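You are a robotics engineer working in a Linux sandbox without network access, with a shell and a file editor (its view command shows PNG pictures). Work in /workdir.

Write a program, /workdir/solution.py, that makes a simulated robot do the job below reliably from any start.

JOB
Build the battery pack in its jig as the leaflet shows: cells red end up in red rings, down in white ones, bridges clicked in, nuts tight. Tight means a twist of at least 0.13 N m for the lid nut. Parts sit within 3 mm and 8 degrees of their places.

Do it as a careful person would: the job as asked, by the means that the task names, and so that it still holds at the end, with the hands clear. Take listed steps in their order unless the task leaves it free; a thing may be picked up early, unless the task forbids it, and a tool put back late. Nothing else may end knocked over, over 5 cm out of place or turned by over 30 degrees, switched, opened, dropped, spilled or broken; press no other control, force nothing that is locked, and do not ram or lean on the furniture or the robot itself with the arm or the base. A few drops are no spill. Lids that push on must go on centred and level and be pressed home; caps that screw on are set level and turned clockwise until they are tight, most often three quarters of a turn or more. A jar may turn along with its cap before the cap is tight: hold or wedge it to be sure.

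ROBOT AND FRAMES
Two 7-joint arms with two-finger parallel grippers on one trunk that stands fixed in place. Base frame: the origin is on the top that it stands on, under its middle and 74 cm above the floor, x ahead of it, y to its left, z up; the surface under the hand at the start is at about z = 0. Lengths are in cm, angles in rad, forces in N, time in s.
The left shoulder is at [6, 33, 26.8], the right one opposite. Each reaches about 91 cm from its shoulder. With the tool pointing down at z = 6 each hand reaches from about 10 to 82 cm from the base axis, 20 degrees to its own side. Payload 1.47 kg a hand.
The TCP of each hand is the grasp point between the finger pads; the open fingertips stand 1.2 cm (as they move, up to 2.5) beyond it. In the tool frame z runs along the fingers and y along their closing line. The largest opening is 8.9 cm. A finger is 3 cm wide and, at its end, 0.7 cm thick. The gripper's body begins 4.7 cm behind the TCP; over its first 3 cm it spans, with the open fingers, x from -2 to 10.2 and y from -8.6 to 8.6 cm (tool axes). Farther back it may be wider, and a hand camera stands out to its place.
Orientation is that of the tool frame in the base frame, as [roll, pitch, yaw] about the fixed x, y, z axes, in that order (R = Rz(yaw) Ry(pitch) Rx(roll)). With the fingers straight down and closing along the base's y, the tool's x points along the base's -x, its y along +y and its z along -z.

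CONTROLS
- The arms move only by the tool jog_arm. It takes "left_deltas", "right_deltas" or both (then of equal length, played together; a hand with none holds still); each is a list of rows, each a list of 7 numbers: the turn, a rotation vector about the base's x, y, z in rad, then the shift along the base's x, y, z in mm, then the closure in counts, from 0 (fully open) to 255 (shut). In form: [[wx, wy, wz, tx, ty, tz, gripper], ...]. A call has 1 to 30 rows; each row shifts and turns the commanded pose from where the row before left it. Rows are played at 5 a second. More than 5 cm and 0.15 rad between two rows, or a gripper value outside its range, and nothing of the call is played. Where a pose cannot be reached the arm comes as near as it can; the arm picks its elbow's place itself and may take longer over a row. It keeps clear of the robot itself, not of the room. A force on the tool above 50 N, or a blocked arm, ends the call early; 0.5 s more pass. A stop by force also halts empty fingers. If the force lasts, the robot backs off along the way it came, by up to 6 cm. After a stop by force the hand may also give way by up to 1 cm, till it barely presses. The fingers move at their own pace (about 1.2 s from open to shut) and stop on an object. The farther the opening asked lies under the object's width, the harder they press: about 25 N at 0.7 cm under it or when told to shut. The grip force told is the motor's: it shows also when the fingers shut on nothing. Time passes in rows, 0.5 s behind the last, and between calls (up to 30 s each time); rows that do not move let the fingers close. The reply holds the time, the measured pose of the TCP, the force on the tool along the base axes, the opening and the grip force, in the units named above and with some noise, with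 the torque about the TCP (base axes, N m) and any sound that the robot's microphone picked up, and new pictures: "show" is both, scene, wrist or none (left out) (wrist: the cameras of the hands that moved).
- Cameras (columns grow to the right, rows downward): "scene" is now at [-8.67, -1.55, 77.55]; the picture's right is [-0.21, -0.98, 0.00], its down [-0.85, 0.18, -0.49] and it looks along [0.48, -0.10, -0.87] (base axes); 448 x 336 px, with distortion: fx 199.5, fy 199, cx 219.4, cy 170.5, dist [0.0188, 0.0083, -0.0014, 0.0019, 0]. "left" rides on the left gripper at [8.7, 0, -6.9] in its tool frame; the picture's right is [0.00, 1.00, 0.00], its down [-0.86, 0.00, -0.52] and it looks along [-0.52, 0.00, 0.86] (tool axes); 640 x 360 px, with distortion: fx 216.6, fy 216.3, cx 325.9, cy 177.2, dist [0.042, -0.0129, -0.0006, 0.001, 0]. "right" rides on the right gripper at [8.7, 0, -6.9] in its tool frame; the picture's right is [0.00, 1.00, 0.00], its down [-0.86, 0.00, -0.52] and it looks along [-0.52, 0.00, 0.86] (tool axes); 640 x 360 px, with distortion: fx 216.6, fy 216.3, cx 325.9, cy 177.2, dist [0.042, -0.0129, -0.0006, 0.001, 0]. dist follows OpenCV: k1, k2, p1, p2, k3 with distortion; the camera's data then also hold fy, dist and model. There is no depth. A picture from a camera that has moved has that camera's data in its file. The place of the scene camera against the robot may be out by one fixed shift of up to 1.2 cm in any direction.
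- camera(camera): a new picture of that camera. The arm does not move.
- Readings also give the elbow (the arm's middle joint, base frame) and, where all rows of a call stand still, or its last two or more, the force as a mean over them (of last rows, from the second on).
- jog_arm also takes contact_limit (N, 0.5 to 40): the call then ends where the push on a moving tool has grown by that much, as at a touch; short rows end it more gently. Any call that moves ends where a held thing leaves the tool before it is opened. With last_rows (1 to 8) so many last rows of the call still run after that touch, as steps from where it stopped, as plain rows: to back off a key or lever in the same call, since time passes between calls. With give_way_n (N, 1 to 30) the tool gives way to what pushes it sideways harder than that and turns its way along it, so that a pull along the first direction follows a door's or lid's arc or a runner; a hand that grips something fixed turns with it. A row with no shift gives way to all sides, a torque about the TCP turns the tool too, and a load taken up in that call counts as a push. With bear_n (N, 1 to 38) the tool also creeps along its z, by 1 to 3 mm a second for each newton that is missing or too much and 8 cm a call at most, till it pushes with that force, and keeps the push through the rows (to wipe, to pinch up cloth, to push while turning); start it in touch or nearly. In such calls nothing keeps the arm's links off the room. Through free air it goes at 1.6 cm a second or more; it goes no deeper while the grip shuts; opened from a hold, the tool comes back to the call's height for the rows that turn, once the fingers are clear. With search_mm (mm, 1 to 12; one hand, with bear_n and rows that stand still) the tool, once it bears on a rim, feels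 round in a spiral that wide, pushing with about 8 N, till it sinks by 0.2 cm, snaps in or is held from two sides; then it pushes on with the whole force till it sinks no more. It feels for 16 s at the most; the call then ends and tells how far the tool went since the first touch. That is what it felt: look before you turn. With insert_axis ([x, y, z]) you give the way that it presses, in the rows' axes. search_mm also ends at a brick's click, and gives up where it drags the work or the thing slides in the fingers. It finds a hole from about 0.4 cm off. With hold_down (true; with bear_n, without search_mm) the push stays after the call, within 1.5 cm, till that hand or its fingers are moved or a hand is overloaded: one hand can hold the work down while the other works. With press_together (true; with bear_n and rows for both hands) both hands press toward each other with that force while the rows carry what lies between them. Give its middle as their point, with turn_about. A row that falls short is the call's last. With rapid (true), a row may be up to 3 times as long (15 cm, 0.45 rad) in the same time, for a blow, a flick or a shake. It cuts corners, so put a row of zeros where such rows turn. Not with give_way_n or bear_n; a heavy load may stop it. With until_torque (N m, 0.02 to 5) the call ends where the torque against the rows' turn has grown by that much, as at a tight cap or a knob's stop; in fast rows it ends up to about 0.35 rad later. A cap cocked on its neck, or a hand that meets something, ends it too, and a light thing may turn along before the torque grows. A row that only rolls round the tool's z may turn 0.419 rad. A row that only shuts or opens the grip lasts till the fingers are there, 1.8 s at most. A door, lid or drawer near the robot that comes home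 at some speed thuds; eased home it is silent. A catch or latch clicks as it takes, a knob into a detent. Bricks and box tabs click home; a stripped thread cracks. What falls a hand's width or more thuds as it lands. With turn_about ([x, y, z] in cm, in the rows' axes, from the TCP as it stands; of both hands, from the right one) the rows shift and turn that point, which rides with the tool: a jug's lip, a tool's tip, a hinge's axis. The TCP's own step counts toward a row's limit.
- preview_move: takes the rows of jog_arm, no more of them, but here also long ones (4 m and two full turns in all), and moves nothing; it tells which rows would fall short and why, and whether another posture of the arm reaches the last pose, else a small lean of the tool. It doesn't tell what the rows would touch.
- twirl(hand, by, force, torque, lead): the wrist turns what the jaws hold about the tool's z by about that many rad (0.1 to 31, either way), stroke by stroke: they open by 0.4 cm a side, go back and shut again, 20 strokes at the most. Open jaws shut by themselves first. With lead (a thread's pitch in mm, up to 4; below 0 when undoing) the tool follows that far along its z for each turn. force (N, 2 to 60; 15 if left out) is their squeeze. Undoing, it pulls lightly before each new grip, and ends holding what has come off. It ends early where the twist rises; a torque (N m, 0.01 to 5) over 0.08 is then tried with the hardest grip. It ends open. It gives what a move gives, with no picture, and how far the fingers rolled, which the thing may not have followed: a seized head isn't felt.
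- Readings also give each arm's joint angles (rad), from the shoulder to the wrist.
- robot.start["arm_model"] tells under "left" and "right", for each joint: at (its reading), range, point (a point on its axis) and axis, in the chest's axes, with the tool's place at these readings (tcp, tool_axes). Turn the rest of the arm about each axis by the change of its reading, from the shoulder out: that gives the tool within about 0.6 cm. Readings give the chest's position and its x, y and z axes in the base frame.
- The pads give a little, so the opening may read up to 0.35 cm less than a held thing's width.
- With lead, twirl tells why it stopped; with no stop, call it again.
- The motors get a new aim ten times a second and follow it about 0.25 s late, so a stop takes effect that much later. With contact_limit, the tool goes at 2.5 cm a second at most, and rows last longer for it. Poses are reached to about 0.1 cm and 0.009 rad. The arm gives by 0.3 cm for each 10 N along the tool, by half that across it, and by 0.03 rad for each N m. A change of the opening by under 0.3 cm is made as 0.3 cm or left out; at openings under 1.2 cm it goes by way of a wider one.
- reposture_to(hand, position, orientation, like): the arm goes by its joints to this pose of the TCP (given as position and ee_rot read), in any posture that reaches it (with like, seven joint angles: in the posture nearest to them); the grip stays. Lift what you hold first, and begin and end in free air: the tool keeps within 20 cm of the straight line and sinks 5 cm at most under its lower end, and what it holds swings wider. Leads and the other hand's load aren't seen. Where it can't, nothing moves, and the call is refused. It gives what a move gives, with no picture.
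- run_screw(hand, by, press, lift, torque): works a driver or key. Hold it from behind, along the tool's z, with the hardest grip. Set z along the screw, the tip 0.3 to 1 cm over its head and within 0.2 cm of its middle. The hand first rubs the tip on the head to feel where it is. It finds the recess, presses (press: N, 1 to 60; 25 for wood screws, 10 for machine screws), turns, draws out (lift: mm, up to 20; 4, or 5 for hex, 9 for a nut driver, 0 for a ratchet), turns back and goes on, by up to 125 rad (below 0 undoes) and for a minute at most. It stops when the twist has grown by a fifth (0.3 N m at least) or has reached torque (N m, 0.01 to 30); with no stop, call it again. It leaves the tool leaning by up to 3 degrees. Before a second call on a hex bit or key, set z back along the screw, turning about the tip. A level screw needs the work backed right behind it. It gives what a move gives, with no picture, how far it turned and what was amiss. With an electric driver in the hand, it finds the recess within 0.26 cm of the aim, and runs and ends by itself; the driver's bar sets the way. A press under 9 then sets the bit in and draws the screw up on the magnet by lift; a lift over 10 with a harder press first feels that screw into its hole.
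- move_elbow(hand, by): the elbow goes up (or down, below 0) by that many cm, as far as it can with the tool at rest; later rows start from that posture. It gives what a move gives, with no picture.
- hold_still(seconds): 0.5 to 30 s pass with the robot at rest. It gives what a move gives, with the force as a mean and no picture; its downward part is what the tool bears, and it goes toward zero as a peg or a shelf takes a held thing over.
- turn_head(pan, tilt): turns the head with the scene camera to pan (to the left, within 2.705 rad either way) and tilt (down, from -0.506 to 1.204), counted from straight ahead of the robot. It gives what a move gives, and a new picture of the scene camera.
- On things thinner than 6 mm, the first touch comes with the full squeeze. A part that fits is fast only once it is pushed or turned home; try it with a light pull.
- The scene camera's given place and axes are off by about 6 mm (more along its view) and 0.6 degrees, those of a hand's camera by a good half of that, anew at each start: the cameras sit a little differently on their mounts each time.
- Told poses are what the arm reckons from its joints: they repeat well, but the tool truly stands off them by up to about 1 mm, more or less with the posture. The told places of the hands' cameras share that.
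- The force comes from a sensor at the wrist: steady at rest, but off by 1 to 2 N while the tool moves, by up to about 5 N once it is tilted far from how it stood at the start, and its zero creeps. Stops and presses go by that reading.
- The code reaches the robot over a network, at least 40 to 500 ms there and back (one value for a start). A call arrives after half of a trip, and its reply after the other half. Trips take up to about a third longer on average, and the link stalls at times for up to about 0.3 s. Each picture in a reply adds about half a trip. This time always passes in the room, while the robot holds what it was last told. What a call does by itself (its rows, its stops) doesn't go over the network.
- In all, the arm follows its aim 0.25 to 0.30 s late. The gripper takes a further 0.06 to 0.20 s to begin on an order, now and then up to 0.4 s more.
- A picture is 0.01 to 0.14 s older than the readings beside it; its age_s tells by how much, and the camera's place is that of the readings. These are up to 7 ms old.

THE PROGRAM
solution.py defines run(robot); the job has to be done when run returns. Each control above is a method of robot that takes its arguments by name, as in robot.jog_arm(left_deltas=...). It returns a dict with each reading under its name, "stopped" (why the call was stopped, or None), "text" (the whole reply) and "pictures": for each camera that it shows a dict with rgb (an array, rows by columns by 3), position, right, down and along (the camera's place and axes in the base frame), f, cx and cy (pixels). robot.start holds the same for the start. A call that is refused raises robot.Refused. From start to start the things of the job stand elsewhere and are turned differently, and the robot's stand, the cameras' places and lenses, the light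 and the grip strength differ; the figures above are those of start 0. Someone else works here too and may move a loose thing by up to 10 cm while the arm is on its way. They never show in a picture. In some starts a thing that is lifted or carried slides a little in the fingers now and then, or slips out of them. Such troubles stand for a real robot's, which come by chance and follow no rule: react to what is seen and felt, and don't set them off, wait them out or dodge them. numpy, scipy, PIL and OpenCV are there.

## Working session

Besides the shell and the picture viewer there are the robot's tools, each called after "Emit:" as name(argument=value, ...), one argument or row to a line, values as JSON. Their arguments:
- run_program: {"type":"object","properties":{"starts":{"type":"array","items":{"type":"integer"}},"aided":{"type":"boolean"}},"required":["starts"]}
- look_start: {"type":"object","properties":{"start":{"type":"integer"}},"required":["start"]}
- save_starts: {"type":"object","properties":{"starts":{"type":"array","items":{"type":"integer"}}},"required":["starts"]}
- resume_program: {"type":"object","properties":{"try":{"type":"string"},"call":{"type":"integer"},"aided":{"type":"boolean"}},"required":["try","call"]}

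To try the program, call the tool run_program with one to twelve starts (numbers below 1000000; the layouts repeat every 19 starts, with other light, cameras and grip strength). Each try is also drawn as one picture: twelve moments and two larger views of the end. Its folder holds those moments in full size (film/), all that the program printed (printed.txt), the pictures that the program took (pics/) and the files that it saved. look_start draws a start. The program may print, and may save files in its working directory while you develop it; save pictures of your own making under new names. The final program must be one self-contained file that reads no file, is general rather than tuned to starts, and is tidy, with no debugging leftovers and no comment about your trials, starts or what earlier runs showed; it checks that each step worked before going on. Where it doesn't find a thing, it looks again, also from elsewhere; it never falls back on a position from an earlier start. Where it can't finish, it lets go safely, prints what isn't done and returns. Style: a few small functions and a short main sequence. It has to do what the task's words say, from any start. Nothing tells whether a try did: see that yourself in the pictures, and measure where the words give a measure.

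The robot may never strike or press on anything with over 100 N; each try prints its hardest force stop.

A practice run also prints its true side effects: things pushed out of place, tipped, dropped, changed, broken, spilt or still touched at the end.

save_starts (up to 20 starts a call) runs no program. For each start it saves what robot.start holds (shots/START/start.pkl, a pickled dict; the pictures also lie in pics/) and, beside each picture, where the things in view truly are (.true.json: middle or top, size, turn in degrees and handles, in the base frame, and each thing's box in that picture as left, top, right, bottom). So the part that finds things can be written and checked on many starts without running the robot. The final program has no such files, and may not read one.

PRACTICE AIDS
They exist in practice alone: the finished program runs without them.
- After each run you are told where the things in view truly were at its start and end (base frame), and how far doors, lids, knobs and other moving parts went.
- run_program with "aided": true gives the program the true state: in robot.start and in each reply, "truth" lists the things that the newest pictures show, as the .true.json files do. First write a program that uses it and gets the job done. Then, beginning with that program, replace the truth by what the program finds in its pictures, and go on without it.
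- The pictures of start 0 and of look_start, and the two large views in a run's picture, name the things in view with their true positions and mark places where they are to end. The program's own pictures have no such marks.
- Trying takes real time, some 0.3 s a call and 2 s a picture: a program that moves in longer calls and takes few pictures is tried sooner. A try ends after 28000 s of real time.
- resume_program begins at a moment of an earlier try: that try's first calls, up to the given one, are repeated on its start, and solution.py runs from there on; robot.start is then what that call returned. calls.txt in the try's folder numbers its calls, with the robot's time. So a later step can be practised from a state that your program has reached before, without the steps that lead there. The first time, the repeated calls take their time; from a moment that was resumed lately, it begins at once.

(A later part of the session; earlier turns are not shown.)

```bash
cd /workdir; cat src/10_geometry.py src/20_things.py
```

```text
"""Builds the battery pack: cells, upper holder, bridges, board, lid and nuts.

Lengths are in cm, angles in rad, forces in N. A pose is a 4 x 4 matrix.
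"""
import itertools

import cv2
import numpy as np
from scipy.spatial.transform import Rotation

# ---------------------------------------------------------------- geometry

X, Y, Z = np.eye(3)
DOWN = np.diag([-1.0, 1.0, -1.0])


def rot(vector):
    return cv2.Rodrigues(np.asarray(vector, float))[0]


def rotvec(matrix):
    return Rotation.from_matrix(matrix).as_rotvec()


def pose(turn=np.eye(3), place=(0, 0, 0)):
    result = np.eye(4)
    result[:3, :3], result[:3, 3] = turn, place
    return result


def shift(vector):
    return pose(place=vector)


def inv(frame):
    return pose(frame[:3, :3].T, -frame[:3, :3].T @ frame[:3, 3])


def apply(frame, points):
    return np.asarray(points, float) @ frame[:3, :3].T + frame[:3, 3]


def nudged(frame, step, pivot):
    """The frame turned by step[3:] about the pivot and shifted by step[:3]."""
    turn = rot(step[3:])
    return pose(turn, pivot - turn @ pivot + step[:3]) @ frame


def norm(vectors):
    return np.linalg.norm(vectors, axis=-1)


def unit(vectors):
    return vectors / np.maximum(norm(vectors), 1e-9)[..., None]


def angle(a, b):
    return float(np.arccos(np.clip(unit(a) @ unit(b), -1, 1)))


def heading(vector):
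    return float(np.arctan2(vector[1], vector[0]))


def circle(count):
    angles = np.arange(count) * 2 * np.pi / count
    return np.c_[np.cos(angles), np.sin(angles), np.zeros(count)]


def block(colour, half_x, half_y, low, high, x=0.0, y=0.0, corner=0.0):
    return colour, x, y, half_x, half_y, corner, low, high


def disc(colour, radius, low, high, x=0.0, y=0.0):
    return block(colour, radius, radius, low, high, x, y, radius)


def outline(x, y, half_x, half_y, corner, spacing):
    """Points round a rounded rectangle, and the tangents there."""
    inner = np.array([half_x - corner, half_y - corner, 0])
    count = 4 * max(3 if inner.max() < 0.01 else 1, round(corner * np.pi / 2 / spacing))
    normals = circle(count) @ rot(Z * np.pi / count).T
    points = [np.sign(normals) * inner + corner * normals] if corner else []
    tangents = [np.cross(Z, normals)] if corner else []
    for normal in np.round(circle(4)):
        along = np.cross(Z, normal)
        half = abs(along @ inner)
        steps = max(0, round(2 * half / spacing))
        stops = ((np.arange(steps) + 0.5) / max(steps, 1) * 2 - 1) * half
        points.append(normal * (abs(normal @ inner) + corner) + np.outer(stops, along))
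        tangents.append(np.tile(along, (steps, 1)))
    return np.vstack(points) + [x, y, 0], np.vstack(tangents)


class Shape:
    """A body made of upright prisms, each of one colour."""

    FACES = np.vstack([circle(16), Z, -Z])

    def __init__(self, *solids, spacing=0.25):
        self.solids, self.spacing = solids, spacing
        self.colours = np.array([solid[0] for solid in solids] + ["unknown"])
        self.dims = np.array([solid[1:] for solid in solids], float)
        x, y, half_x, half_y, corner, low, high = self.dims.T
        self.middles = np.c_[x, y, (low + high) / 2]
        self.halves = np.c_[half_x, half_y, (high - low) / 2]
        self.offsets = self.middles @ self.FACES.T + self.halves @ abs(self.FACES).T
        self.offsets -= np.outer(corner, abs(self.FACES).sum(1) - 1)
        self.low = (self.middles - self.halves).min(0)
        self.high = (self.middles + self.halves).max(0)
        self.middle = (self.low + self.high) / 2
        self.radius = norm(self.high - self.middle)
        self.outlines = [outline(*dims[:5], spacing) for dims in self.dims]

    def cast(self, eye, rays):
        """Distance, solid and face where each ray first meets the body (inf, -1 for a miss)."""
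        sight = self.middles - eye
        ray, solid = np.nonzero((sight ** 2).sum(1) - (rays @ sight.T) ** 2 < (self.halves ** 2).sum(1))
        slope = (rays @ self.FACES.T + 1e-9).astype("f4")[ray]
        reach = (self.offsets - self.FACES @ eye).astype("f4")[solid] / slope
        entries = np.where(slope < 0, reach, -np.inf)
        entry = entries.max(1)
        hits = np.flatnonzero((entry > 0) & (entry < np.where(slope > 0, reach, np.inf).min(1)))
        hits = hits[np.argsort(-entry[hits], kind="stable")]
        distances, (solids, faces) = np.full(len(rays), np.inf), np.full((2, len(rays)), -1)
        distances[ray[hits]], solids[ray[hits]], faces[ray[hits]] = entry[hits], solid[hits], entries[hits].argmax(1)
        return distances, solids, faces

    def rims(self, eye):
        """Points, tangents and solids of the lines that each solid turns to the eye."""
        found = []
        for index, (dims, (points, tangents)) in enumerate(zip(self.dims, self.outlines)):
            low, high = dims[5:]
            facing = (np.cross(tangents, Z) * (eye - points)).sum(1) > 0
            levels = [(high, facing | (eye[2] > high)), (low, facing | (eye[2] < low))][:1 + (high - low > 0.03)]
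            lines = [(points[seen] + Z * level, tangents[seen]) for level, seen in levels]
            heights = np.arange(low + self.spacing / 2, high, self.spacing)
            if len(heights) and facing.any():
                around = np.sign(RIM) * (self.halves[index] - dims[4]) + dims[4] * RIM + [*dims[:2], 0]
                sight = around[:, 0] - eye[0] + 1j * (around[:, 1] - eye[1])
                bearing = np.angle(sight * np.conj(sight.mean()))
                for point in around[[bearing.argmin(), bearing.argmax()]]:
                    lines.append((point + np.outer(heights, Z), np.tile(Z, (len(heights), 1))))
            found += [(points, tangents, np.full(len(points), index)) for points, tangents in lines]
        return [np.concatenate(column) for column in zip(*found)]

    def placed(self, frame):
        """The solids as they stand at a pose that is square to the axes."""
        middles, halves = apply(frame, self.middles), self.halves @ abs(frame[:3, :3]).T
        return [block(colour, half_x, half_y, z - half_z, z + half_z, x, y, corner) for colour, corner, (x, y, z),
                (half_x, half_y, half_z) in zip(self.colours, self.dims[:, 4], middles, halves)]

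    def skin(self, spacing):
        """Points spread over the body's surface."""
        found = []
        for x, y, half_x, half_y, corner, low, high in self.dims[self.halves[:, 2] > 0.015]:
            ring = outline(x, y, half_x, half_y, corner, spacing)[0]
            found += [ring + Z * level for level in np.linspace(low, high, int((high - low) / spacing) + 2)]
            for scale in np.arange(0, 1, spacing / min(half_x, half_y)):
                found += [(ring - [x, y, 0]) * scale + [x, y, level] for level in (low, high)]
        points = np.vstack(found)
        return points[np.unique(np.round(points / spacing * 1.5), axis=0, return_index=True)[1]]


RIM = circle(96) @ rot(Z * np.pi / 96).T


# ---------------------------------------------------------------- the things of the job

COLOURS = dict(
    orange=(1.46, 0.78, 0.4), blue=(0.36, 0.58, 0.97), brass=(0.9, 0.7, 0.35), teal=(0.33, 0.66, 0.63),
    red=(1.1, 0.42, 0.4), dark=(0.42, 0.42, 0.43), white=(1.38, 1.35, 1.28), yellow=(1.25, 1.04, 0.3),
    board=(0.32, 0.52, 0.76), steel=(1.1, 1.1, 1.08), grey=(1.0, 1.0, 1.0))

PLATE = 0.8                      # top of the jig's plate
ROD_TOP, RING_TOP = 10.7, 1.7    # in the pack's frame: x along the pack, z up from the plate
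ENDS = (-5.22, 5.22)
POCKETS = [(x, y) for y in (-1.75, 1.75) for x in (-2.6, 0.0, 2.6)]
CUPS = [(x, y) for y in (-6.2, -0.7) for x in (-12.5, -17.0, -21.5)]


def lower_holder(ring_colours):
    rings = [(disc(colour, 1.28, RING_TOP - 0.002, RING_TOP + 0.002, *pocket),
              disc("dark", 1.03, RING_TOP, RING_TOP + 0.004, *pocket)) for pocket, colour in zip(POCKETS, ring_colours)]
    return Shape(block("dark", 4.08, 3.03, 0, RING_TOP), block("dark", 6.2, 1.2, 0, RING_TOP),
                 *(disc("steel", 0.2, RING_TOP, ROD_TOP, x) for x in ENDS), *itertools.chain(*rings))


JIG = Shape(block("grey", 6.9, 3.7, 0, 0.8), *(disc("grey", 1.35, 0, 1.4, *cup) for cup in CUPS),
            *(block("grey", 0.3, 1.5, 0, 1.0, x, 0.8) for x in (13.5, 20.5)))
CELL = Shape(disc("teal", 0.9, 0, 5.35), disc("red", 0.9, 5.35, 6.43), disc("steel", 0.43, 6.43, 6.5),
             disc("steel", 0.69, -0.002, 0))
UPPER = Shape(block("dark", 4.08, 3.03, 0, 1.4), block("dark", 6.35, 1.2, 0, 1.4),
              *(disc("dark", 0.77, 1.4, 2.5, x) for x in ENDS),
              *(disc("unknown", 0.26, 2.5, 2.502, x) for x in ENDS),
              *(disc("unknown", 0.4, 1.4, 1.402, *pocket) for pocket in POCKETS),
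              *(disc("unknown", 1.0, -0.002, 0, *pocket) for pocket in POCKETS))
BRIDGE = Shape(block("orange", 2.5, 0.7, 0.55, 1.4, corner=0.2),
               *(disc("steel", 0.36, 0, 0.55, x) for x in (-1.75, 1.75)), spacing=0.2)
BOARD = Shape(block("board", 6.1, 2.0, 0, 0.18, corner=0.3), block("yellow", 0.96, 0.66, 0.18, 2.2, x=1.2, corner=0.15),
              *(disc("unknown", 0.25, z, z + 0.002, x) for x in ENDS for z in (-0.002, 0.18)))
LID = Shape(block("white", 6.32, 2.8, 0.15, 1.4, corner=0.6),
            block("yellow", 1.74, 1.26, 1.4, 1.402, x=-1.98), block("unknown", 1.1, 0.78, 1.4, 1.402, x=1.22, corner=0.2),
            *(disc("unknown", 0.25, 1.4, 1.402, x) for x in ENDS), *(disc("white", 0.6, 0, 0.15, x) for x in ENDS))
NUT = Shape(disc("blue", 1.07, 0.4, 1.3), disc("brass", 0.7, 0, 0.4), disc("unknown", 0.23, 1.3, 1.302), spacing=0.15)


def tip_reach(width):
    """How far the fingertips stand beyond the TCP at an opening."""
    return np.sqrt(5.5 ** 2 - (width / 2 - 0.85) ** 2) - 2.96


def gripper(width):
    """The hand at an opening, in the tool frame."""
    tip, gap = tip_reach(width), width / 2
    fingers = [part for side in (-1, 1) for part in (
        block("dark", 1.5, 0.35, tip - 4.2, tip, y=side * (gap + 0.35)),
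        block("dark", 0.95, 0.65, tip - 4.6, tip - 1.0, y=side * (gap + 0.65)),
        block("dark", 1.4, 1.0, tip - 6.0, tip - 4.0, y=side * (gap + 1.1)),
        block("dark", 1.2, 2.2, -8.5, tip - 5.6, y=side * (gap * 0.7 + 3.6)))]
    return Shape(*fingers, block("white", 3.0, 5.5, -10, -4.7, corner=1), block("white", 4.2, 5.5, -28, -9, corner=3),
                 block("dark", 1.5, 2.0, -13.2, -8.3, x=-4.6))
```

```bash
cd /workdir; cat src/30_vision.py src/40_arms.py
```

```text
# ---------------------------------------------------------------- seeing

def tone(rgb):
    """Two hue figures and the brightness of colours that are told relative to the jig's grey."""
    logs = np.log(np.asarray(rgb, "f4") + 0.06)
    return np.stack([logs[..., 0] - logs[..., 1], logs[..., 2] - logs[..., 1], logs.mean(-1)], -1)


TONES = {name: tone(rgb) for name, rgb in COLOURS.items()}


def likeness(tones, colour):
    """How well tones match a colour, from 0 to 1, allowing for shade and for paler or deeper hues."""
    ideal = TONES[colour]
    depth = norm(ideal[:2])
    axis = ideal[:2] / depth if depth > 0.15 else np.zeros(2)
    off = tones[..., :2] - ideal[:2]
    along = off @ axis
    across = norm(off - along[..., None] * axis)
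    shade = tones[..., 2] - ideal[2]
    misfit = (along / (0.05 + 0.28 * depth)) ** 2 + (across / (0.12 + 0.08 * depth)) ** 2
    return np.exp(-0.5 * (misfit + (shade / np.where(shade < 0, 0.55, 0.4)) ** 2))


class View:
    """A picture with its camera's pose and the bodies that may hide things in it."""

    def __init__(self, picture, mount=np.eye(4), grey=None):
        axes = np.column_stack([picture[name] for name in ("right", "down", "along")])
        self.told = pose(rot(rotvec(axes)), picture["position"])
        self.camera = self.told @ mount
        self.focal = np.array([picture["f"], picture.get("fy", picture["f"])])
        self.centre = np.array([picture["cx"], picture["cy"]])
        self.lens = np.array(picture.get("dist", np.zeros(5)), float)
        self.rgb = cv2.GaussianBlur(np.asarray(picture["rgb"], "f4"), (0, 0), 0.6)
        self.size = np.array(self.rgb.shape[1::-1])
        self.grey = np.full(3, 138.0) if grey is None else grey
        self.hand = []
        self.scene = []

    def pixels(self, points):
        """Pixels of points that are given in the camera's frame."""
        flat = np.clip(points[..., :2] / np.maximum(points[..., 2:], 1e-3), -2, 2)
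        k1, k2, p1, p2, k3 = self.lens
        square = np.minimum((flat ** 2).sum(-1, keepdims=True), 3.5)
        skew = np.array([p2, p1])
        bent = flat * (1 + square * (k1 + square * (k2 + square * k3)) + 2 * flat @ skew[:, None])
        return (bent + square * skew) * self.focal + self.centre

    def project(self, points):
        return self.pixels(apply(inv(self.camera), points))

    def rays(self, pixels):
        """Directions in the base frame in which pixels look."""
        points = np.c_[(pixels - self.centre) / self.focal, np.ones(len(pixels))]
        for _ in range(5):
            points[:, :2] += (pixels - self.pixels(points)) / self.focal
        return unit(points) @ self.camera[:3, :3].T

    def shows(self, pixels, margin=3):
        return ((pixels > margin) & (pixels < self.size - 1 - margin)).all(-1)

    def colour_at(self, pixels):
        grid = np.asarray(pixels, "f4").reshape(-1, pixels.shape[-2], 2)
        found = cv2.remap(self.rgb, grid, None, cv2.INTER_LINEAR, borderMode=cv2.BORDER_REPLICATE)
        return found.reshape(*pixels.shape[:-1], 3) / self.grey

    def depth(self, rays, bodies):
        """How far each ray runs before it meets one of the bodies."""
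        nearest = np.full(len(rays), np.inf)
        for shape, frame in bodies:
            eye, local = apply(inv(frame), self.camera[:3, 3]), rays @ frame[:3, :3]
            near = norm(np.cross(shape.middle - eye, local)) < shape.radius
            if near.any():
                nearest[near] = np.minimum(nearest[near], shape.cast(eye, local[near])[0])
        return nearest

    def sees(self, points, slack=0.25):
        """Which points lie in the picture with nothing known in front of them."""
        sight = points - self.camera[:3, 3]
        free = self.depth(unit(sight), self.hand + self.scene) > norm(sight) - slack
        return free & self.shows(self.project(points))


def visible_edges(shape, view, frame):
    """Edge points of a posed shape that show in a view, their normals there and the colours to each side."""
    eye = apply(inv(frame), view.camera[:3, 3])
    points, tangents, owner = shape.rims(eye)
    sight, distance = unit(points - eye), norm(points - eye)
    across = unit(np.cross(sight, tangents)) / view.focal[0]
    hits = [shape.cast(eye, sight + across * step) for step in (-2.2, -0.7, 0.7, 2.2)]
    colour = [shape.colours[solid] for _, solid, _ in hits]
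    capped = [face >= 16 for _, _, face in hits]
    crease = (capped[1] != capped[2]) & (capped[0] == capped[1]) & (capped[2] == capped[3])
    crease &= (colour[0] == colour[1]) & (colour[2] == colour[3]) & (colour[1] != "unknown")
    keep = ((colour[1] != colour[2]) | crease) & ((hits[1][1] == owner) | (hits[2][1] == owner))
    for depth, solid, _ in hits[1:3]:
        keep &= (solid == owner) | (depth > distance - 0.35)
    points, tangents, across = points[keep], tangents[keep], across[keep] * distance[keep, None]
    pixels = view.project(apply(frame, points))
    along = unit(view.project(apply(frame, points + 0.01 * tangents)) - pixels)
    normals = along[:, ::-1] * [1, -1]
    normals *= np.sign(((view.project(apply(frame, points + across)) - pixels) * normals).sum(1))[:, None]
    free = view.sees(apply(frame, points - 2 * across)) & view.sees(apply(frame, points + 2 * across))
    return points[free], pixels[free], normals[free], colour[1][keep][free], colour[2][keep][free]


def match_edges(shape, view, frame, reach):
    """Finds each visible edge point's edge in the picture, within reach pixels along its normal."""
    points, pixels, normals, before, after = visible_edges(shape, view, frame)
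    if not len(points):
        return points, pixels, normals, np.zeros(0)
    steps = np.arange(-2 * reach - 4, 2 * reach + 5) / 2
    line, along = pixels[:, None] + steps[:, None] * normals[:, None], normals[:, None, ::-1] * [1, -1]
    profile = sum(view.colour_at(line + side * along) for side in (-1, 0, 1)) / 3
    tones, roots = tone(profile), np.sqrt(profile)
    slope = norm(roots[:, 5:-3] - roots[:, 3:-5])
    fitting = np.ones_like(slope)
    for colours, own, other in ((before, tones[:, :-8], tones[:, 8:]), (after, tones[:, 8:], tones[:, :-8])):
        for colour in set(colours) - {"unknown"}:
            rows = colours == colour
            here, there = likeness(own[rows], colour), likeness(other[rows], colour)
            contrast = np.where((before == after)[rows, None], 1, np.clip(1 + 2 * (here - there), 0.1, 1))
            fitting[rows] *= (0.1 + 0.9 * np.sqrt(here)) * contrast
    peak = np.pad((slope[:, 1:-1] >= slope[:, :-2]) & (slope[:, 1:-1] > slope[:, 2:]), ((0, 0), (1, 1)))
    merit = peak * fitting * slope / (slope + 0.08)
    best = np.clip((merit * np.exp(-0.5 * (steps[4:-4] / reach) ** 2)).argmax(1), 1, slope.shape[1] - 2)
    rows = np.arange(len(points))
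    sharp = norm(profile[:, 5:-3] - profile[:, 3:-5])
    left, middle, right = (sharp[rows, best + step] for step in (-1, 0, 1))
    fine = np.clip(0.5 * (left - right) / np.minimum(left - 2 * middle + right, -1e-6), -1, 1)
    return points, pixels + (steps[best + 4] + fine / 2)[:, None] * normals, normals, merit[rows, best]


def adjust(shape, views, place, spread, reaches):
    """Fits numbers to the pictures. place(numbers) gives the shape's pose and each view's camera."""
    def misses(numbers):
        frame, cameras = place(numbers)
        return np.concatenate([((view.pixels(apply(inv(camera) @ frame, points)) - found) * normals).sum(1)
                               for view, camera, (points, found, normals, _) in zip(views, cameras, matches)])

    numbers, spread = np.zeros(len(spread)), np.asarray(spread, float)
    free = np.flatnonzero(spread)
    for reach in reaches:
        frame, cameras = place(numbers)
        for view, camera in zip(views, cameras):
            view.camera = camera
        matches = [match_edges(shape, view, frame, reach) for view in views]
        merit = np.concatenate([match[3] for match in matches])
        if len(merit) < 8:
            return numbers, 0.0
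        miss = misses(numbers)
        slopes = np.array([misses(numbers + 1e-3 * step) - miss for step in np.eye(len(spread))[free]]).T / 1e-3
        change = np.zeros(len(free))
        for scale in np.linspace(reach / 2, max(0.4, reach / 6), 5):
            weight = merit / (1 + ((miss + slopes @ change) / scale) ** 2) ** 2
            change = -np.linalg.solve(slopes.T @ (weight[:, None] * slopes) + np.diag(spread[free] ** -2),
                                      slopes.T @ (weight * miss) + numbers[free] / spread[free] ** 2)
        numbers[free] += change
    return numbers, float(np.mean(np.minimum(merit / 0.3, 1) * np.exp(-(miss + slopes @ change) ** 2)))


def fit(shape, views, frame, spread, reaches=(6, 3, 2), axes=np.eye(3)):
    """The pose near frame that the pictures show, and the share of its edges that they bear out.

    The spread tells how freely it may shift along and turn about each of the axes.
    """
    def place(numbers):
        step = np.r_[axes @ numbers[:3], axes @ numbers[3:]]
        return nudged(frame, step, apply(frame, shape.middle)), [view.camera for view in views]

    numbers, support = adjust(shape, views, place, spread, reaches)
    return place(numbers)[0], support


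def colouring(shape, views, frame):
    """How well the pictures show the shape's colours at a pose (0 to 1), and over how many pixels."""
    total = count = 0.0
    for view in views:
        corners = view.project(apply(frame, list(itertools.product(*zip(shape.low, shape.high)))))
        low, high = np.maximum(corners.min(0), 2), np.minimum(corners.max(0), view.size - 3)
        if (high - low).min() < 2:
            continue
        step = max(1.0, np.sqrt(np.prod(high - low) / 1500))
        pixels = np.mgrid[low[0]:high[0]:step, low[1]:high[1]:step].reshape(2, -1).T
        rays = view.rays(pixels)
        distance, solid, _ = shape.cast(apply(inv(frame), view.camera[:3, 3]), rays @ frame[:3, :3])
        colours = np.where(view.depth(rays, view.hand + view.scene) > distance - 0.25, shape.colours[solid], "unknown")
        tones = tone(view.colour_at(pixels))
        for colour in set(colours) - {"unknown"}:
            total += np.minimum(likeness(tones[colours == colour], colour) / 0.4, 1).sum() * step ** 2
            count += (colours == colour).sum() * step ** 2
    return total / max(count, 1), count


# ---------------------------------------------------------------- the arms

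OPEN = 8.89
CRUISE = 13.5                    # what passes above this height clears all that stands on the table
MAST = np.array([[0, 0, 2, 5.5], [4, 0, 8, 4.5], *np.linspace([0, 0, 12, 2.5], [-16, 0, 75, 2.5], 12)])


class Trouble(Exception):
    """A step did not work."""


def gaps(balls, others):
    """The narrowest gap between two sets of balls, each ball as x, y, z and radius."""
    apart = norm(balls[..., :, None, :3] - others[..., None, :, :3])
    return (apart - balls[..., :, None, 3] - others[..., None, :, 3]).min((-1, -2))


class Chain:
    """An arm's kinematics, for many postures at once."""

    def __init__(self, model, chest):
        self.at, (self.lows, self.highs) = np.array(model["at"]), np.array(model["range"]).T
        self.points = points = apply(chest, model["point"])
        self.axes = axes = unit(np.array(model["axis"]) @ chest[:3, :3].T)
        self.tool = chest @ pose(rot(rotvec(np.array(model["tool_axes"]).T)), model["tcp"])
        back = axes[4] * np.sign(axes[4] @ (points[3] - points[4]))
        hand = [((0, 0, -14), 5.5), ((0, -3, -7), 4), ((0, 3, -7), 4), ((8.8, 0, -7.5), 2.8), ((0, 0, 0), 2.5)]
        balls = [*((0, points[0] * [1, 1, share], 5.5) for share in (0.1, 0.35, 0.6)),
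                 *((0, points[0] + side * axes[1], 5.3) for side in (-5.5, 0, 5.5)),
                 *((2, points[1] + share * (points[2] - points[1]), 6) for share in (0.4, 0.7, 1)),
                 *((3, points[3] + side * axes[3], 5.5) for side in (-4, 4)),
                 *((4, points[4] + length * back, 5.5) for length in (32, 24, 16, 8)),
                 (4, points[4], 6), (6, apply(self.tool, -22 * Z), 5),
                 *((6, apply(self.tool, centre), radius) for centre, radius in hand)]
        self.carriers, self.centres, self.radii = (np.array(column) for column in zip(*balls))

    def links(self, joints):
        """How each link has moved from the model's posture."""
        turns = ((joints - self.at)[..., None] * self.axes).reshape(-1, 3)
        links = np.tile(np.eye(4), (len(joints), 7, 1, 1))
        links[..., :3, :3] = Rotation.from_rotvec(turns).as_matrix().reshape(-1, 7, 3, 3)
        links[..., :3, 3] = self.points - (links[..., :3, :3] @ self.points[..., None])[..., 0]
        for index in range(1, 7):
            links[:, index] = links[:, index - 1] @ links[:, index]
        return links

    def tools(self, joints):
        return self.links(joints)[:, 6] @ self.tool

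    def balls(self, joints):
        """Balls that fill the arm, from its foot to its fingers."""
        links = self.links(joints)[:, self.carriers]
        centres = (links[..., :3, :3] @ self.centres[..., None])[..., 0] + links[..., :3, 3]
        return np.dstack([centres, np.tile(self.radii, (len(joints), 1))])

    def solve(self, goals, joints, rounds, easing=0.0):
        """Postures near the given ones that reach the goals, and which of them do."""
        for index in range(rounds):
            links = self.links(joints)
            tools, axes = links[:, 6] @ self.tool, (links[..., :3, :3] @ self.axes[..., None])[..., 0]
            points = (links[..., :3, :3] @ self.points[..., None])[..., 0] + links[..., :3, 3]
            miss = np.c_[(goals - tools)[:, :3, 3] / 50, rotvec(goals[:, :3, :3] @ tools[:, :3, :3].swapaxes(1, 2))]
            slopes = np.dstack([np.cross(axes, tools[:, None, :3, 3] - points) / 50, axes])
            ease = -easing * (index < rounds - 3) * joints * [0, 0, 1, 0, 0.4, 0, 0]
            wanted = miss[..., None] - slopes.swapaxes(1, 2) @ ease[..., None]
            step = ease + (slopes @ np.linalg.solve(slopes.swapaxes(1, 2) @ slopes + 1e-4 * np.eye(6), wanted))[..., 0]
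            joints = joints + step / np.maximum(abs(step).max(1, keepdims=True) / 0.4, 1)
        return joints, norm(miss) < 0.01

    def postures(self, goals):
        """Postures with the elbow up that reach the goals, and which of them do."""
        wrists = goals[:, :3, 3] - 25 * goals[:, :3, 2] - self.points[0]
        joints = np.tile([0, -0.1, 0, 2.2, 0, 1.0, 0], (len(goals), 1))
        joints[:, 0] = np.arctan2(wrists[:, 1], wrists[:, 0]) * self.axes[0, 2]
        left = self.tools(joints)[:, :3, :3].swapaxes(1, 2) @ goals[:, :3, :3]
        turn = np.arctan2(left[:, 1, 0] - left[:, 0, 1], left[:, 0, 0] + left[:, 1, 1])
        joints[:, 6] = turn * np.sign(self.axes[6] @ self.tool[:3, 2])
        joints, reached = self.solve(goals, joints, 16, easing=0.7)
        joints[:, 6] = (joints[:, 6] + np.pi) % (2 * np.pi) - np.pi
        return joints, reached

    def strain(self, joints, others):
        """How awkward each posture is: inf where a joint is at its end or the arm would meet something."""
        balls = self.balls(joints)
        play = np.minimum(joints - self.lows, self.highs - joints)
        outward = (abs(balls[:, 6:15, 1]) + balls[:, 6:15, 3]).max(1) - abs(self.points[0, 1])
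        room = np.minimum.reduce([gaps(balls[:, 15:], balls[:, :8]), gaps(balls[:, 6:], others),
                                  (balls[:, 6:18, 2] - balls[:, 6:18, 3]).min(1) - 8, 22 - outward])
        strain = 3 * np.exp(-play / 0.12).sum(1) + 3 * np.exp(-np.maximum(room, 0) / 1.5)
        strain += 0.3 * joints[:, 2] ** 2 + 0.2 * joints[:, 4] ** 2 + 2 * np.maximum(0, -0.6 - joints[:, 1]) ** 2
        strain += 3 * np.maximum(0, 0.7 - joints[:, 3])
        return np.where((play.min(1) > 0.07) & (room > 0), strain, np.inf)


class Arm:
    """One arm with its hand and camera. Both arms share the dict of the latest readings."""

    def __init__(self, robot, side, readings):
        self.robot, self.side, self.readings = robot, side, readings
        chest = pose(np.array(readings["chest axes"]).T, readings["chest position"])
        self.chain = Chain(readings["arm_model"][side], chest)
        self.mount = np.eye(4)
        self.closure = 0
        self.other = None
        self.load = []

    def read(self, name):
        return np.array(self.readings[f"{self.side}_{name}"])

    @property
    def tool(self):
        return pose(Rotation.from_euler("xyz", self.read("ee_rot")).as_matrix(), self.read("position"))

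    @property
    def joints(self):
        return self.read("joint angles")[None]

    @property
    def width(self):
        return float(self.read("gripper_width"))

    def call(self, control, **arguments):
        reply = getattr(self.robot, control)(**arguments)
        self.readings.update(reply)
        return reply

    def play(self, steps, **options):
        """Plays steps of turn and shift. Tells why they were stopped, if they were."""
        rows = [[*map(float, step * np.repeat([1, 10], 3)), self.closure] for step in steps]
        for first in range(0, len(rows), 30):
            stopped = self.call("jog_arm", **{f"{self.side}_deltas": rows[first:first + 30]}, **options)["stopped"]
            if stopped:
                return stopped
        return None

    def glide(self, *frames, pace=3.5, **options):
        """Moves the tool through poses in straight lines, by at most pace cm a row."""
        steps = []
        for last, frame in zip((self.tool, *frames), frames):
            step = np.r_[rotvec(frame[:3, :3] @ last[:3, :3].T), (frame - last)[:3, 3]]
            count = int(max(norm(step[:3]) / 0.14, norm(step[3:]) / pace)) + 1
            steps += [step / count] * count
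        return self.play(steps + [np.zeros(6)], **options)

    def set_width(self, width):
        self.closure = int(np.clip(round(253.3 * (1 - width / OPEN)), 0, 255)) if width else 255
        self.play([np.zeros(6)] * 2)

    def reposture(self, frame, joints):
        turn = Rotation.from_matrix(frame[:3, :3]).as_euler("xyz")
        self.call("reposture_to", hand=self.side, position=frame[:3, 3].tolist(), orientation=turn.tolist(),
                  like=joints.tolist())
```

```bash
cd /workdir; cat xp.py off.py; cat solution.py
```

```text
# helpers for aided mechanics experiments
from lib import *
import time, pickle
np.set_printoptions(precision=2,suppress=True,linewidth=200)
def extra(a): return [l for l in a.readings['text'].split('\n') if l and not l.startswith(('left_','right_','chest','head','clock','stopped','left joints','right joints'))]
def say(a,tag): print(f"{tag}: t={a.readings['clock']:.0f} p={a.read('position')} F={a.read('ft_force')} M={a.read('moment')} w={a.width} stop={str(a.readings['stopped'])[:75]}",extra(a),flush=True)
def setup(robot):
    rd=dict(robot.start)
    if 'arm_model' not in rd: rd['arm_model']=pickle.load(open('/workdir/shots/14/start.pkl','rb'))['arm_model']
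    L,R=Arm(robot,'left',rd),Arm(robot,'right',rd); return L,R
def up(f,z):
    g=f.copy(); g[2,3]=max(g[2,3],z); return g
def travel(a,goal,z=22):
    s,e=up(a.tool,z),up(goal,z)
    q0=a.chain.solve(s[None],a.joints,10,.5)[0][0]; q1,ok=a.chain.postures(e[None]); q1=q1[0]
    assert ok[0] and abs(q1[6])<3.0,(q1,ok)
    n=int(abs(q1-q0).max()/.25)+2
    path=[up(f,z) for f in a.chain.tools(np.linspace(q0,q1,n))[1:-1]]
    for f in path: f[0,3]=min(f[0,3],max(s[0,3],e[0,3]))
    st=a.glide(s,*path,e,goal,pace=4.5)
    if st: print('  travel',st,a.joints[0],q1)
    if st and 'left the tool' in st: raise Trouble(st)
def tool(p,yaw): return pose(rot(Z*yaw)@DOWN,p)
def settle(a,goal,n=3):
    for _ in range(n):
        if norm((a.tool-goal)[:2,3])<.05 and norm(rotvec(a.tool[:3,:3]@goal[:3,:3].T))<.006: break
        a.glide(goal)
def truth(a,cam='scene'):
    o=a.call('camera',camera=cam); return o.get('truth')
def things(t,name):
    t=t['things'] if isinstance(t,dict) else t
    return [x for x in t if x['name'].startswith(name)]
SHOTS=[]
def snap(a,tag=''):
    o=a.call('camera',camera=a.side)
    SHOTS.append(dict(tag=tag,cam=a.side,pic=o['pictures'][a.side],st={k:v for k,v in a.readings.items() if k not in('pictures','text')},truth=o.get('truth')))
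    cv2.imwrite(f's{len(SHOTS)-1:02d}_{tag}.png',o['pictures'][a.side]['rgb'][:,:,::-1]); pickle.dump(SHOTS,open('shots.pkl','wb')); return o.get('truth')
def show(a,*names,tag=''):
    t=snap(a,tag)
    for n in names:
        for x in things(t,n): print('    ',x['name'],x.get('centre',x),x['yaw'],x['tilt'],x['foot_top_z'])
def pick(a,p,yaw,w,opening):
    "p = fingertip centre"
    g=tool(np.array(p)+Z*tip_reach(w),yaw); a.closure=int(253.3*(1-opening/OPEN)); travel(a,shift(Z*3)@g); snap(a,'pre')
    a.glide(g,pace=.5,contact_limit=4); a.set_width(0); say(a,'grip'); h=a.tool; a.glide(shift(Z*3)@h,pace=1); return h
def lower(a,dz,lim=3,pace=.2):
    return a.glide(shift(-Z*dz)@a.tool,pace=pace,contact_limit=lim)
from lib import *
import pickle
np.set_printoptions(precision=3,suppress=True,linewidth=200)
def draw(items,out,cols=4,sc=3,half=70):
    """items: list of (view,[(shape,frame)],label)"""
    ims=[]
    for view,bodies,label in items:
        c=view.project(apply(bodies[0][1],bodies[0][0].middle)); 
        cs=view.project(apply(bodies[0][1],list(itertools.product(*zip(bodies[0][0].low,bodies[0][0].high)))))
        h=float(np.clip(abs(cs-c).max()*1.15,22,170)); S=half*sc/h
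        M=np.array([[-S,0,half*sc+S*c[0]],[0,-S,half*sc+S*c[1]]])
        im=cv2.warpAffine(np.clip(view.rgb[:,:,::-1],0,255).astype('u1'),M,(2*half*sc,2*half*sc),flags=cv2.INTER_CUBIC)
        for shape,frame in bodies:
            for p in visible_edges(shape,view,frame)[1]:
                q=M@np.r_[p,1]; cv2.circle(im,(int(q[0]*16),int(q[1]*16)),12,(0,255,0),-1,cv2.LINE_AA,4)
        cv2.putText(im,str(label),(3,14),0,.5,(0,255,255),1); ims.append(im)
    while len(ims)%cols: ims.append(np.zeros_like(ims[0]))
    cv2.imwrite(out,np.vstack([np.hstack(ims[i:i+cols]) for i in range(0,len(ims),cols)]))
def load(run): return pickle.load(open(f'runs/{run}/shots.pkl','rb'))
def grey_of(view,L):
    g=np.mgrid[-11:11.1:1,-29:29.1:1].reshape(2,-1).T; P=np.c_[g+L,np.full(len(g),.8)]; ok=view.sees(P)
    view.grey=np.ones(3)
    view.grey=np.median(view.colour_at(view.project(P[ok])),0) if ok.sum()>30 else np.full(3,138.)
def tool_of(shot,side=None):
    side=side or shot['cam']; st=shot['st']
    return pose(Rotation.from_euler('xyz',st[side+'_ee_rot']).as_matrix(),st[side+'_position'])
def mkview(shot,x,L):
    v=View(shot['pic'],pose(rot(x[3:6]),x[:3])); v.hand=[(gripper(shot['st'][shot['cam']+'_gripper_width']),tool_of(shot))]; grey_of(v,L); return v
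def dims_report(shape,obs,reach=2):
    """obs: list of (views,frame). Jointly re-fit poses and per-solid dims (linear), print corrections."""
    nS=len(shape.solids); rows=[];rhs=[];w=[];col={}
    for k,(views,frame) in enumerate(obs):
        for v in views:
            P,found,n,merit=match_edges(shape,v,frame,reach)
            if not len(P): continue
            eye=apply(inv(frame),v.camera[:3,3]); AP,AT,own=shape.rims(eye)
            j=[int(np.argmin(norm(AP-p))) for p in P]; own=own[j]; T=AT[j]
            px=v.project(apply(frame,P)); J=np.stack([((v.project(apply(frame,P+1e-3*e))-px)*n).sum(1)/1e-3 for e in np.eye(3)],1)
            for p,t,o,Jr,r,m in zip(P,T,own,J,((found-px)*n).sum(1),merit):
                a=np.zeros(nS*6+6*len(obs)); d=shape.dims[o]; s=np.sign(p[:2]-d[:2]); rad=d[4]==d[2]==d[3]
                a[o*6:o*6+2]=Jr[:2]
                if rad: a[o*6+2]=Jr[:2]@unit(p[:2]-d[:2])
                else: a[o*6+2:o*6+4]=Jr[:2]*s
                if abs(t[2])<.5: a[o*6+(5 if abs(p[2]-d[6])<1e-6 else 4)]=Jr[2]
                a[nS*6+6*k:nS*6+6*k+6]=np.r_[Jr,np.cross(p,Jr)]
                rows.append(a);rhs.append(r);w.append(m)
            for cs,sg in zip(visible_edges(shape,v,frame)[3:],(-1,1)):
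                c=v.colour_at(found+sg*2.2*n)
                for name in set(cs): col.setdefault(name,[]).append(c[cs==name])
    A=np.array(rows);b=np.array(rhs);w=np.array(w);x=np.zeros(A.shape[1]); pr=np.r_[np.tile([.1,.1,.3,.3,.3,.3],nS),np.tile([.3,.3,.02,.003,.003,.02],len(obs))]
    for sc in (1,.7,.5,.5):
        ww=w/(1+((A@x-b)/sc)**2)**2; H=A.T@(ww[:,None]*A)+np.diag(pr**-2.)*.1; x=np.linalg.solve(H,A.T@(ww*b))
    sd=np.sqrt(np.diag(np.linalg.inv(H))*.1)
    for o,s in enumerate(shape.solids):
        d=shape.dims[o][[0,1,2,3,5,6]]+x[o*6:o*6+6]
        print('  ',s[0].ljust(7),' '.join(f'{v:6.2f}' if e<.06 else '   -  ' for v,e in zip(d,sd[o*6:o*6+6])))
    print('   rms',np.median(abs(A@x-b)).round(2),{str(k):np.median(np.vstack(c),0).round(2).tolist() for k,c in col.items() if k!='unknown'})
import sys; sys.path.insert(0,'/workdir')
from xp import *
P=np.array([33.5,-4.45,0]); Q=-np.pi/2
def probe(a,g,off,dz,offs):
    for d in offs:
        gg=shift([*d,0])@g; a.glide(gg); e=a.tool[:3,3]-g[:3,3]; lower(a,dz); say(a,f'  off {d} {e} bottom {a.tool[2,3]-off[2]:.2f}'); a.glide(shift(Z*(g[2,3]-a.tool[2,3]))@a.tool)
    a.glide(g)
def run(robot):
    L,R=setup(robot); t0=time.time()
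    c=(34.3,-22.7); h=pick(R,[*c,2.4],Q,1.28,3.0); say(R,'lifted'); off=h[:3,3]-[34.3,-21.5,1.8]; off[0]=0
    g=tool(P+[0,0,11.9]+off,Q); travel(R,shift([0,-9,2])@g); snap(R,'board'); R.glide(g); show(R,'prot',tag='board')
    probe(R,g,off,1.3,([.15,0],[0,.25])); show(R,'prot',tag='board')
    lower(R,3.3,6,.3); say(R,f'board bottom {R.tool[2,3]-off[2]:.2f}')
    R.set_width(2.4); R.glide(shift(Z*7)@R.tool,pace=2); show(R,'prot','lower',tag='stack'); print('real',time.time()-t0)
    c=(35.7,-32.6); h=pick(R,[*c,1.05],np.radians(179),5.61,6.8); say(R,'lifted'); off=h[:3,3]-[*c,0.8]; off[:2]=0
    g=tool(P+[0,0,11.9]+off,Q); travel(R,shift([0,-9,2])@g); snap(R,'lid'); R.glide(g); show(R,'pack lid',tag='lid')
    probe(R,g,off,1.3,([.15,0],[0,.25])); show(R,'pack lid',tag='lid')
    lower(R,3.3,8,.3); say(R,f'lid bottom {R.tool[2,3]-off[2]:.2f}')
    R.set_width(6.8); R.glide(shift(Z*7)@R.tool,pace=2); show(R,'pack lid','lower',tag='stack'); print('real',time.time()-t0)
    for k,(c,dy) in enumerate((((41.7,-7.1),-5.22),((44.6,-1.5),5.22))):
        h=pick(R,[*c,1.3],np.pi,2.11,3.4); say(R,'lifted'); off=h[:3,3]-[*c,0.8]; off[1]=0
        g=tool(P+[0,dy,11.9]+off,np.pi); travel(R,shift(Z*2)@g); snap(R,'nut'); R.glide(g); show(R,'lid nut',tag='nut')
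        if k==0: probe(R,g,off,1.0,([.15,0],[0,.3]))
        lower(R,1.2,4,.15); say(R,f'nut touch {R.tool[2,3]-off[2]:.2f}')
        for i in range(4):
            o=R.call('twirl',hand='right',by=31,lead=0.7,torque=0.17); say(R,f'twirl {R.tool[2,3]-off[2]:.2f} {R.joints}'); print(o['stopped'],[k for k in o if k not in robot.start]); show(R,'lid nut',tag='nut')
            if o['stopped']: break
        R.set_width(3.4); R.glide(shift(Z*7)@R.tool,pace=2); print('real',time.time()-t0)
    show(R,'lid nut','pack lid',tag='stack')
```

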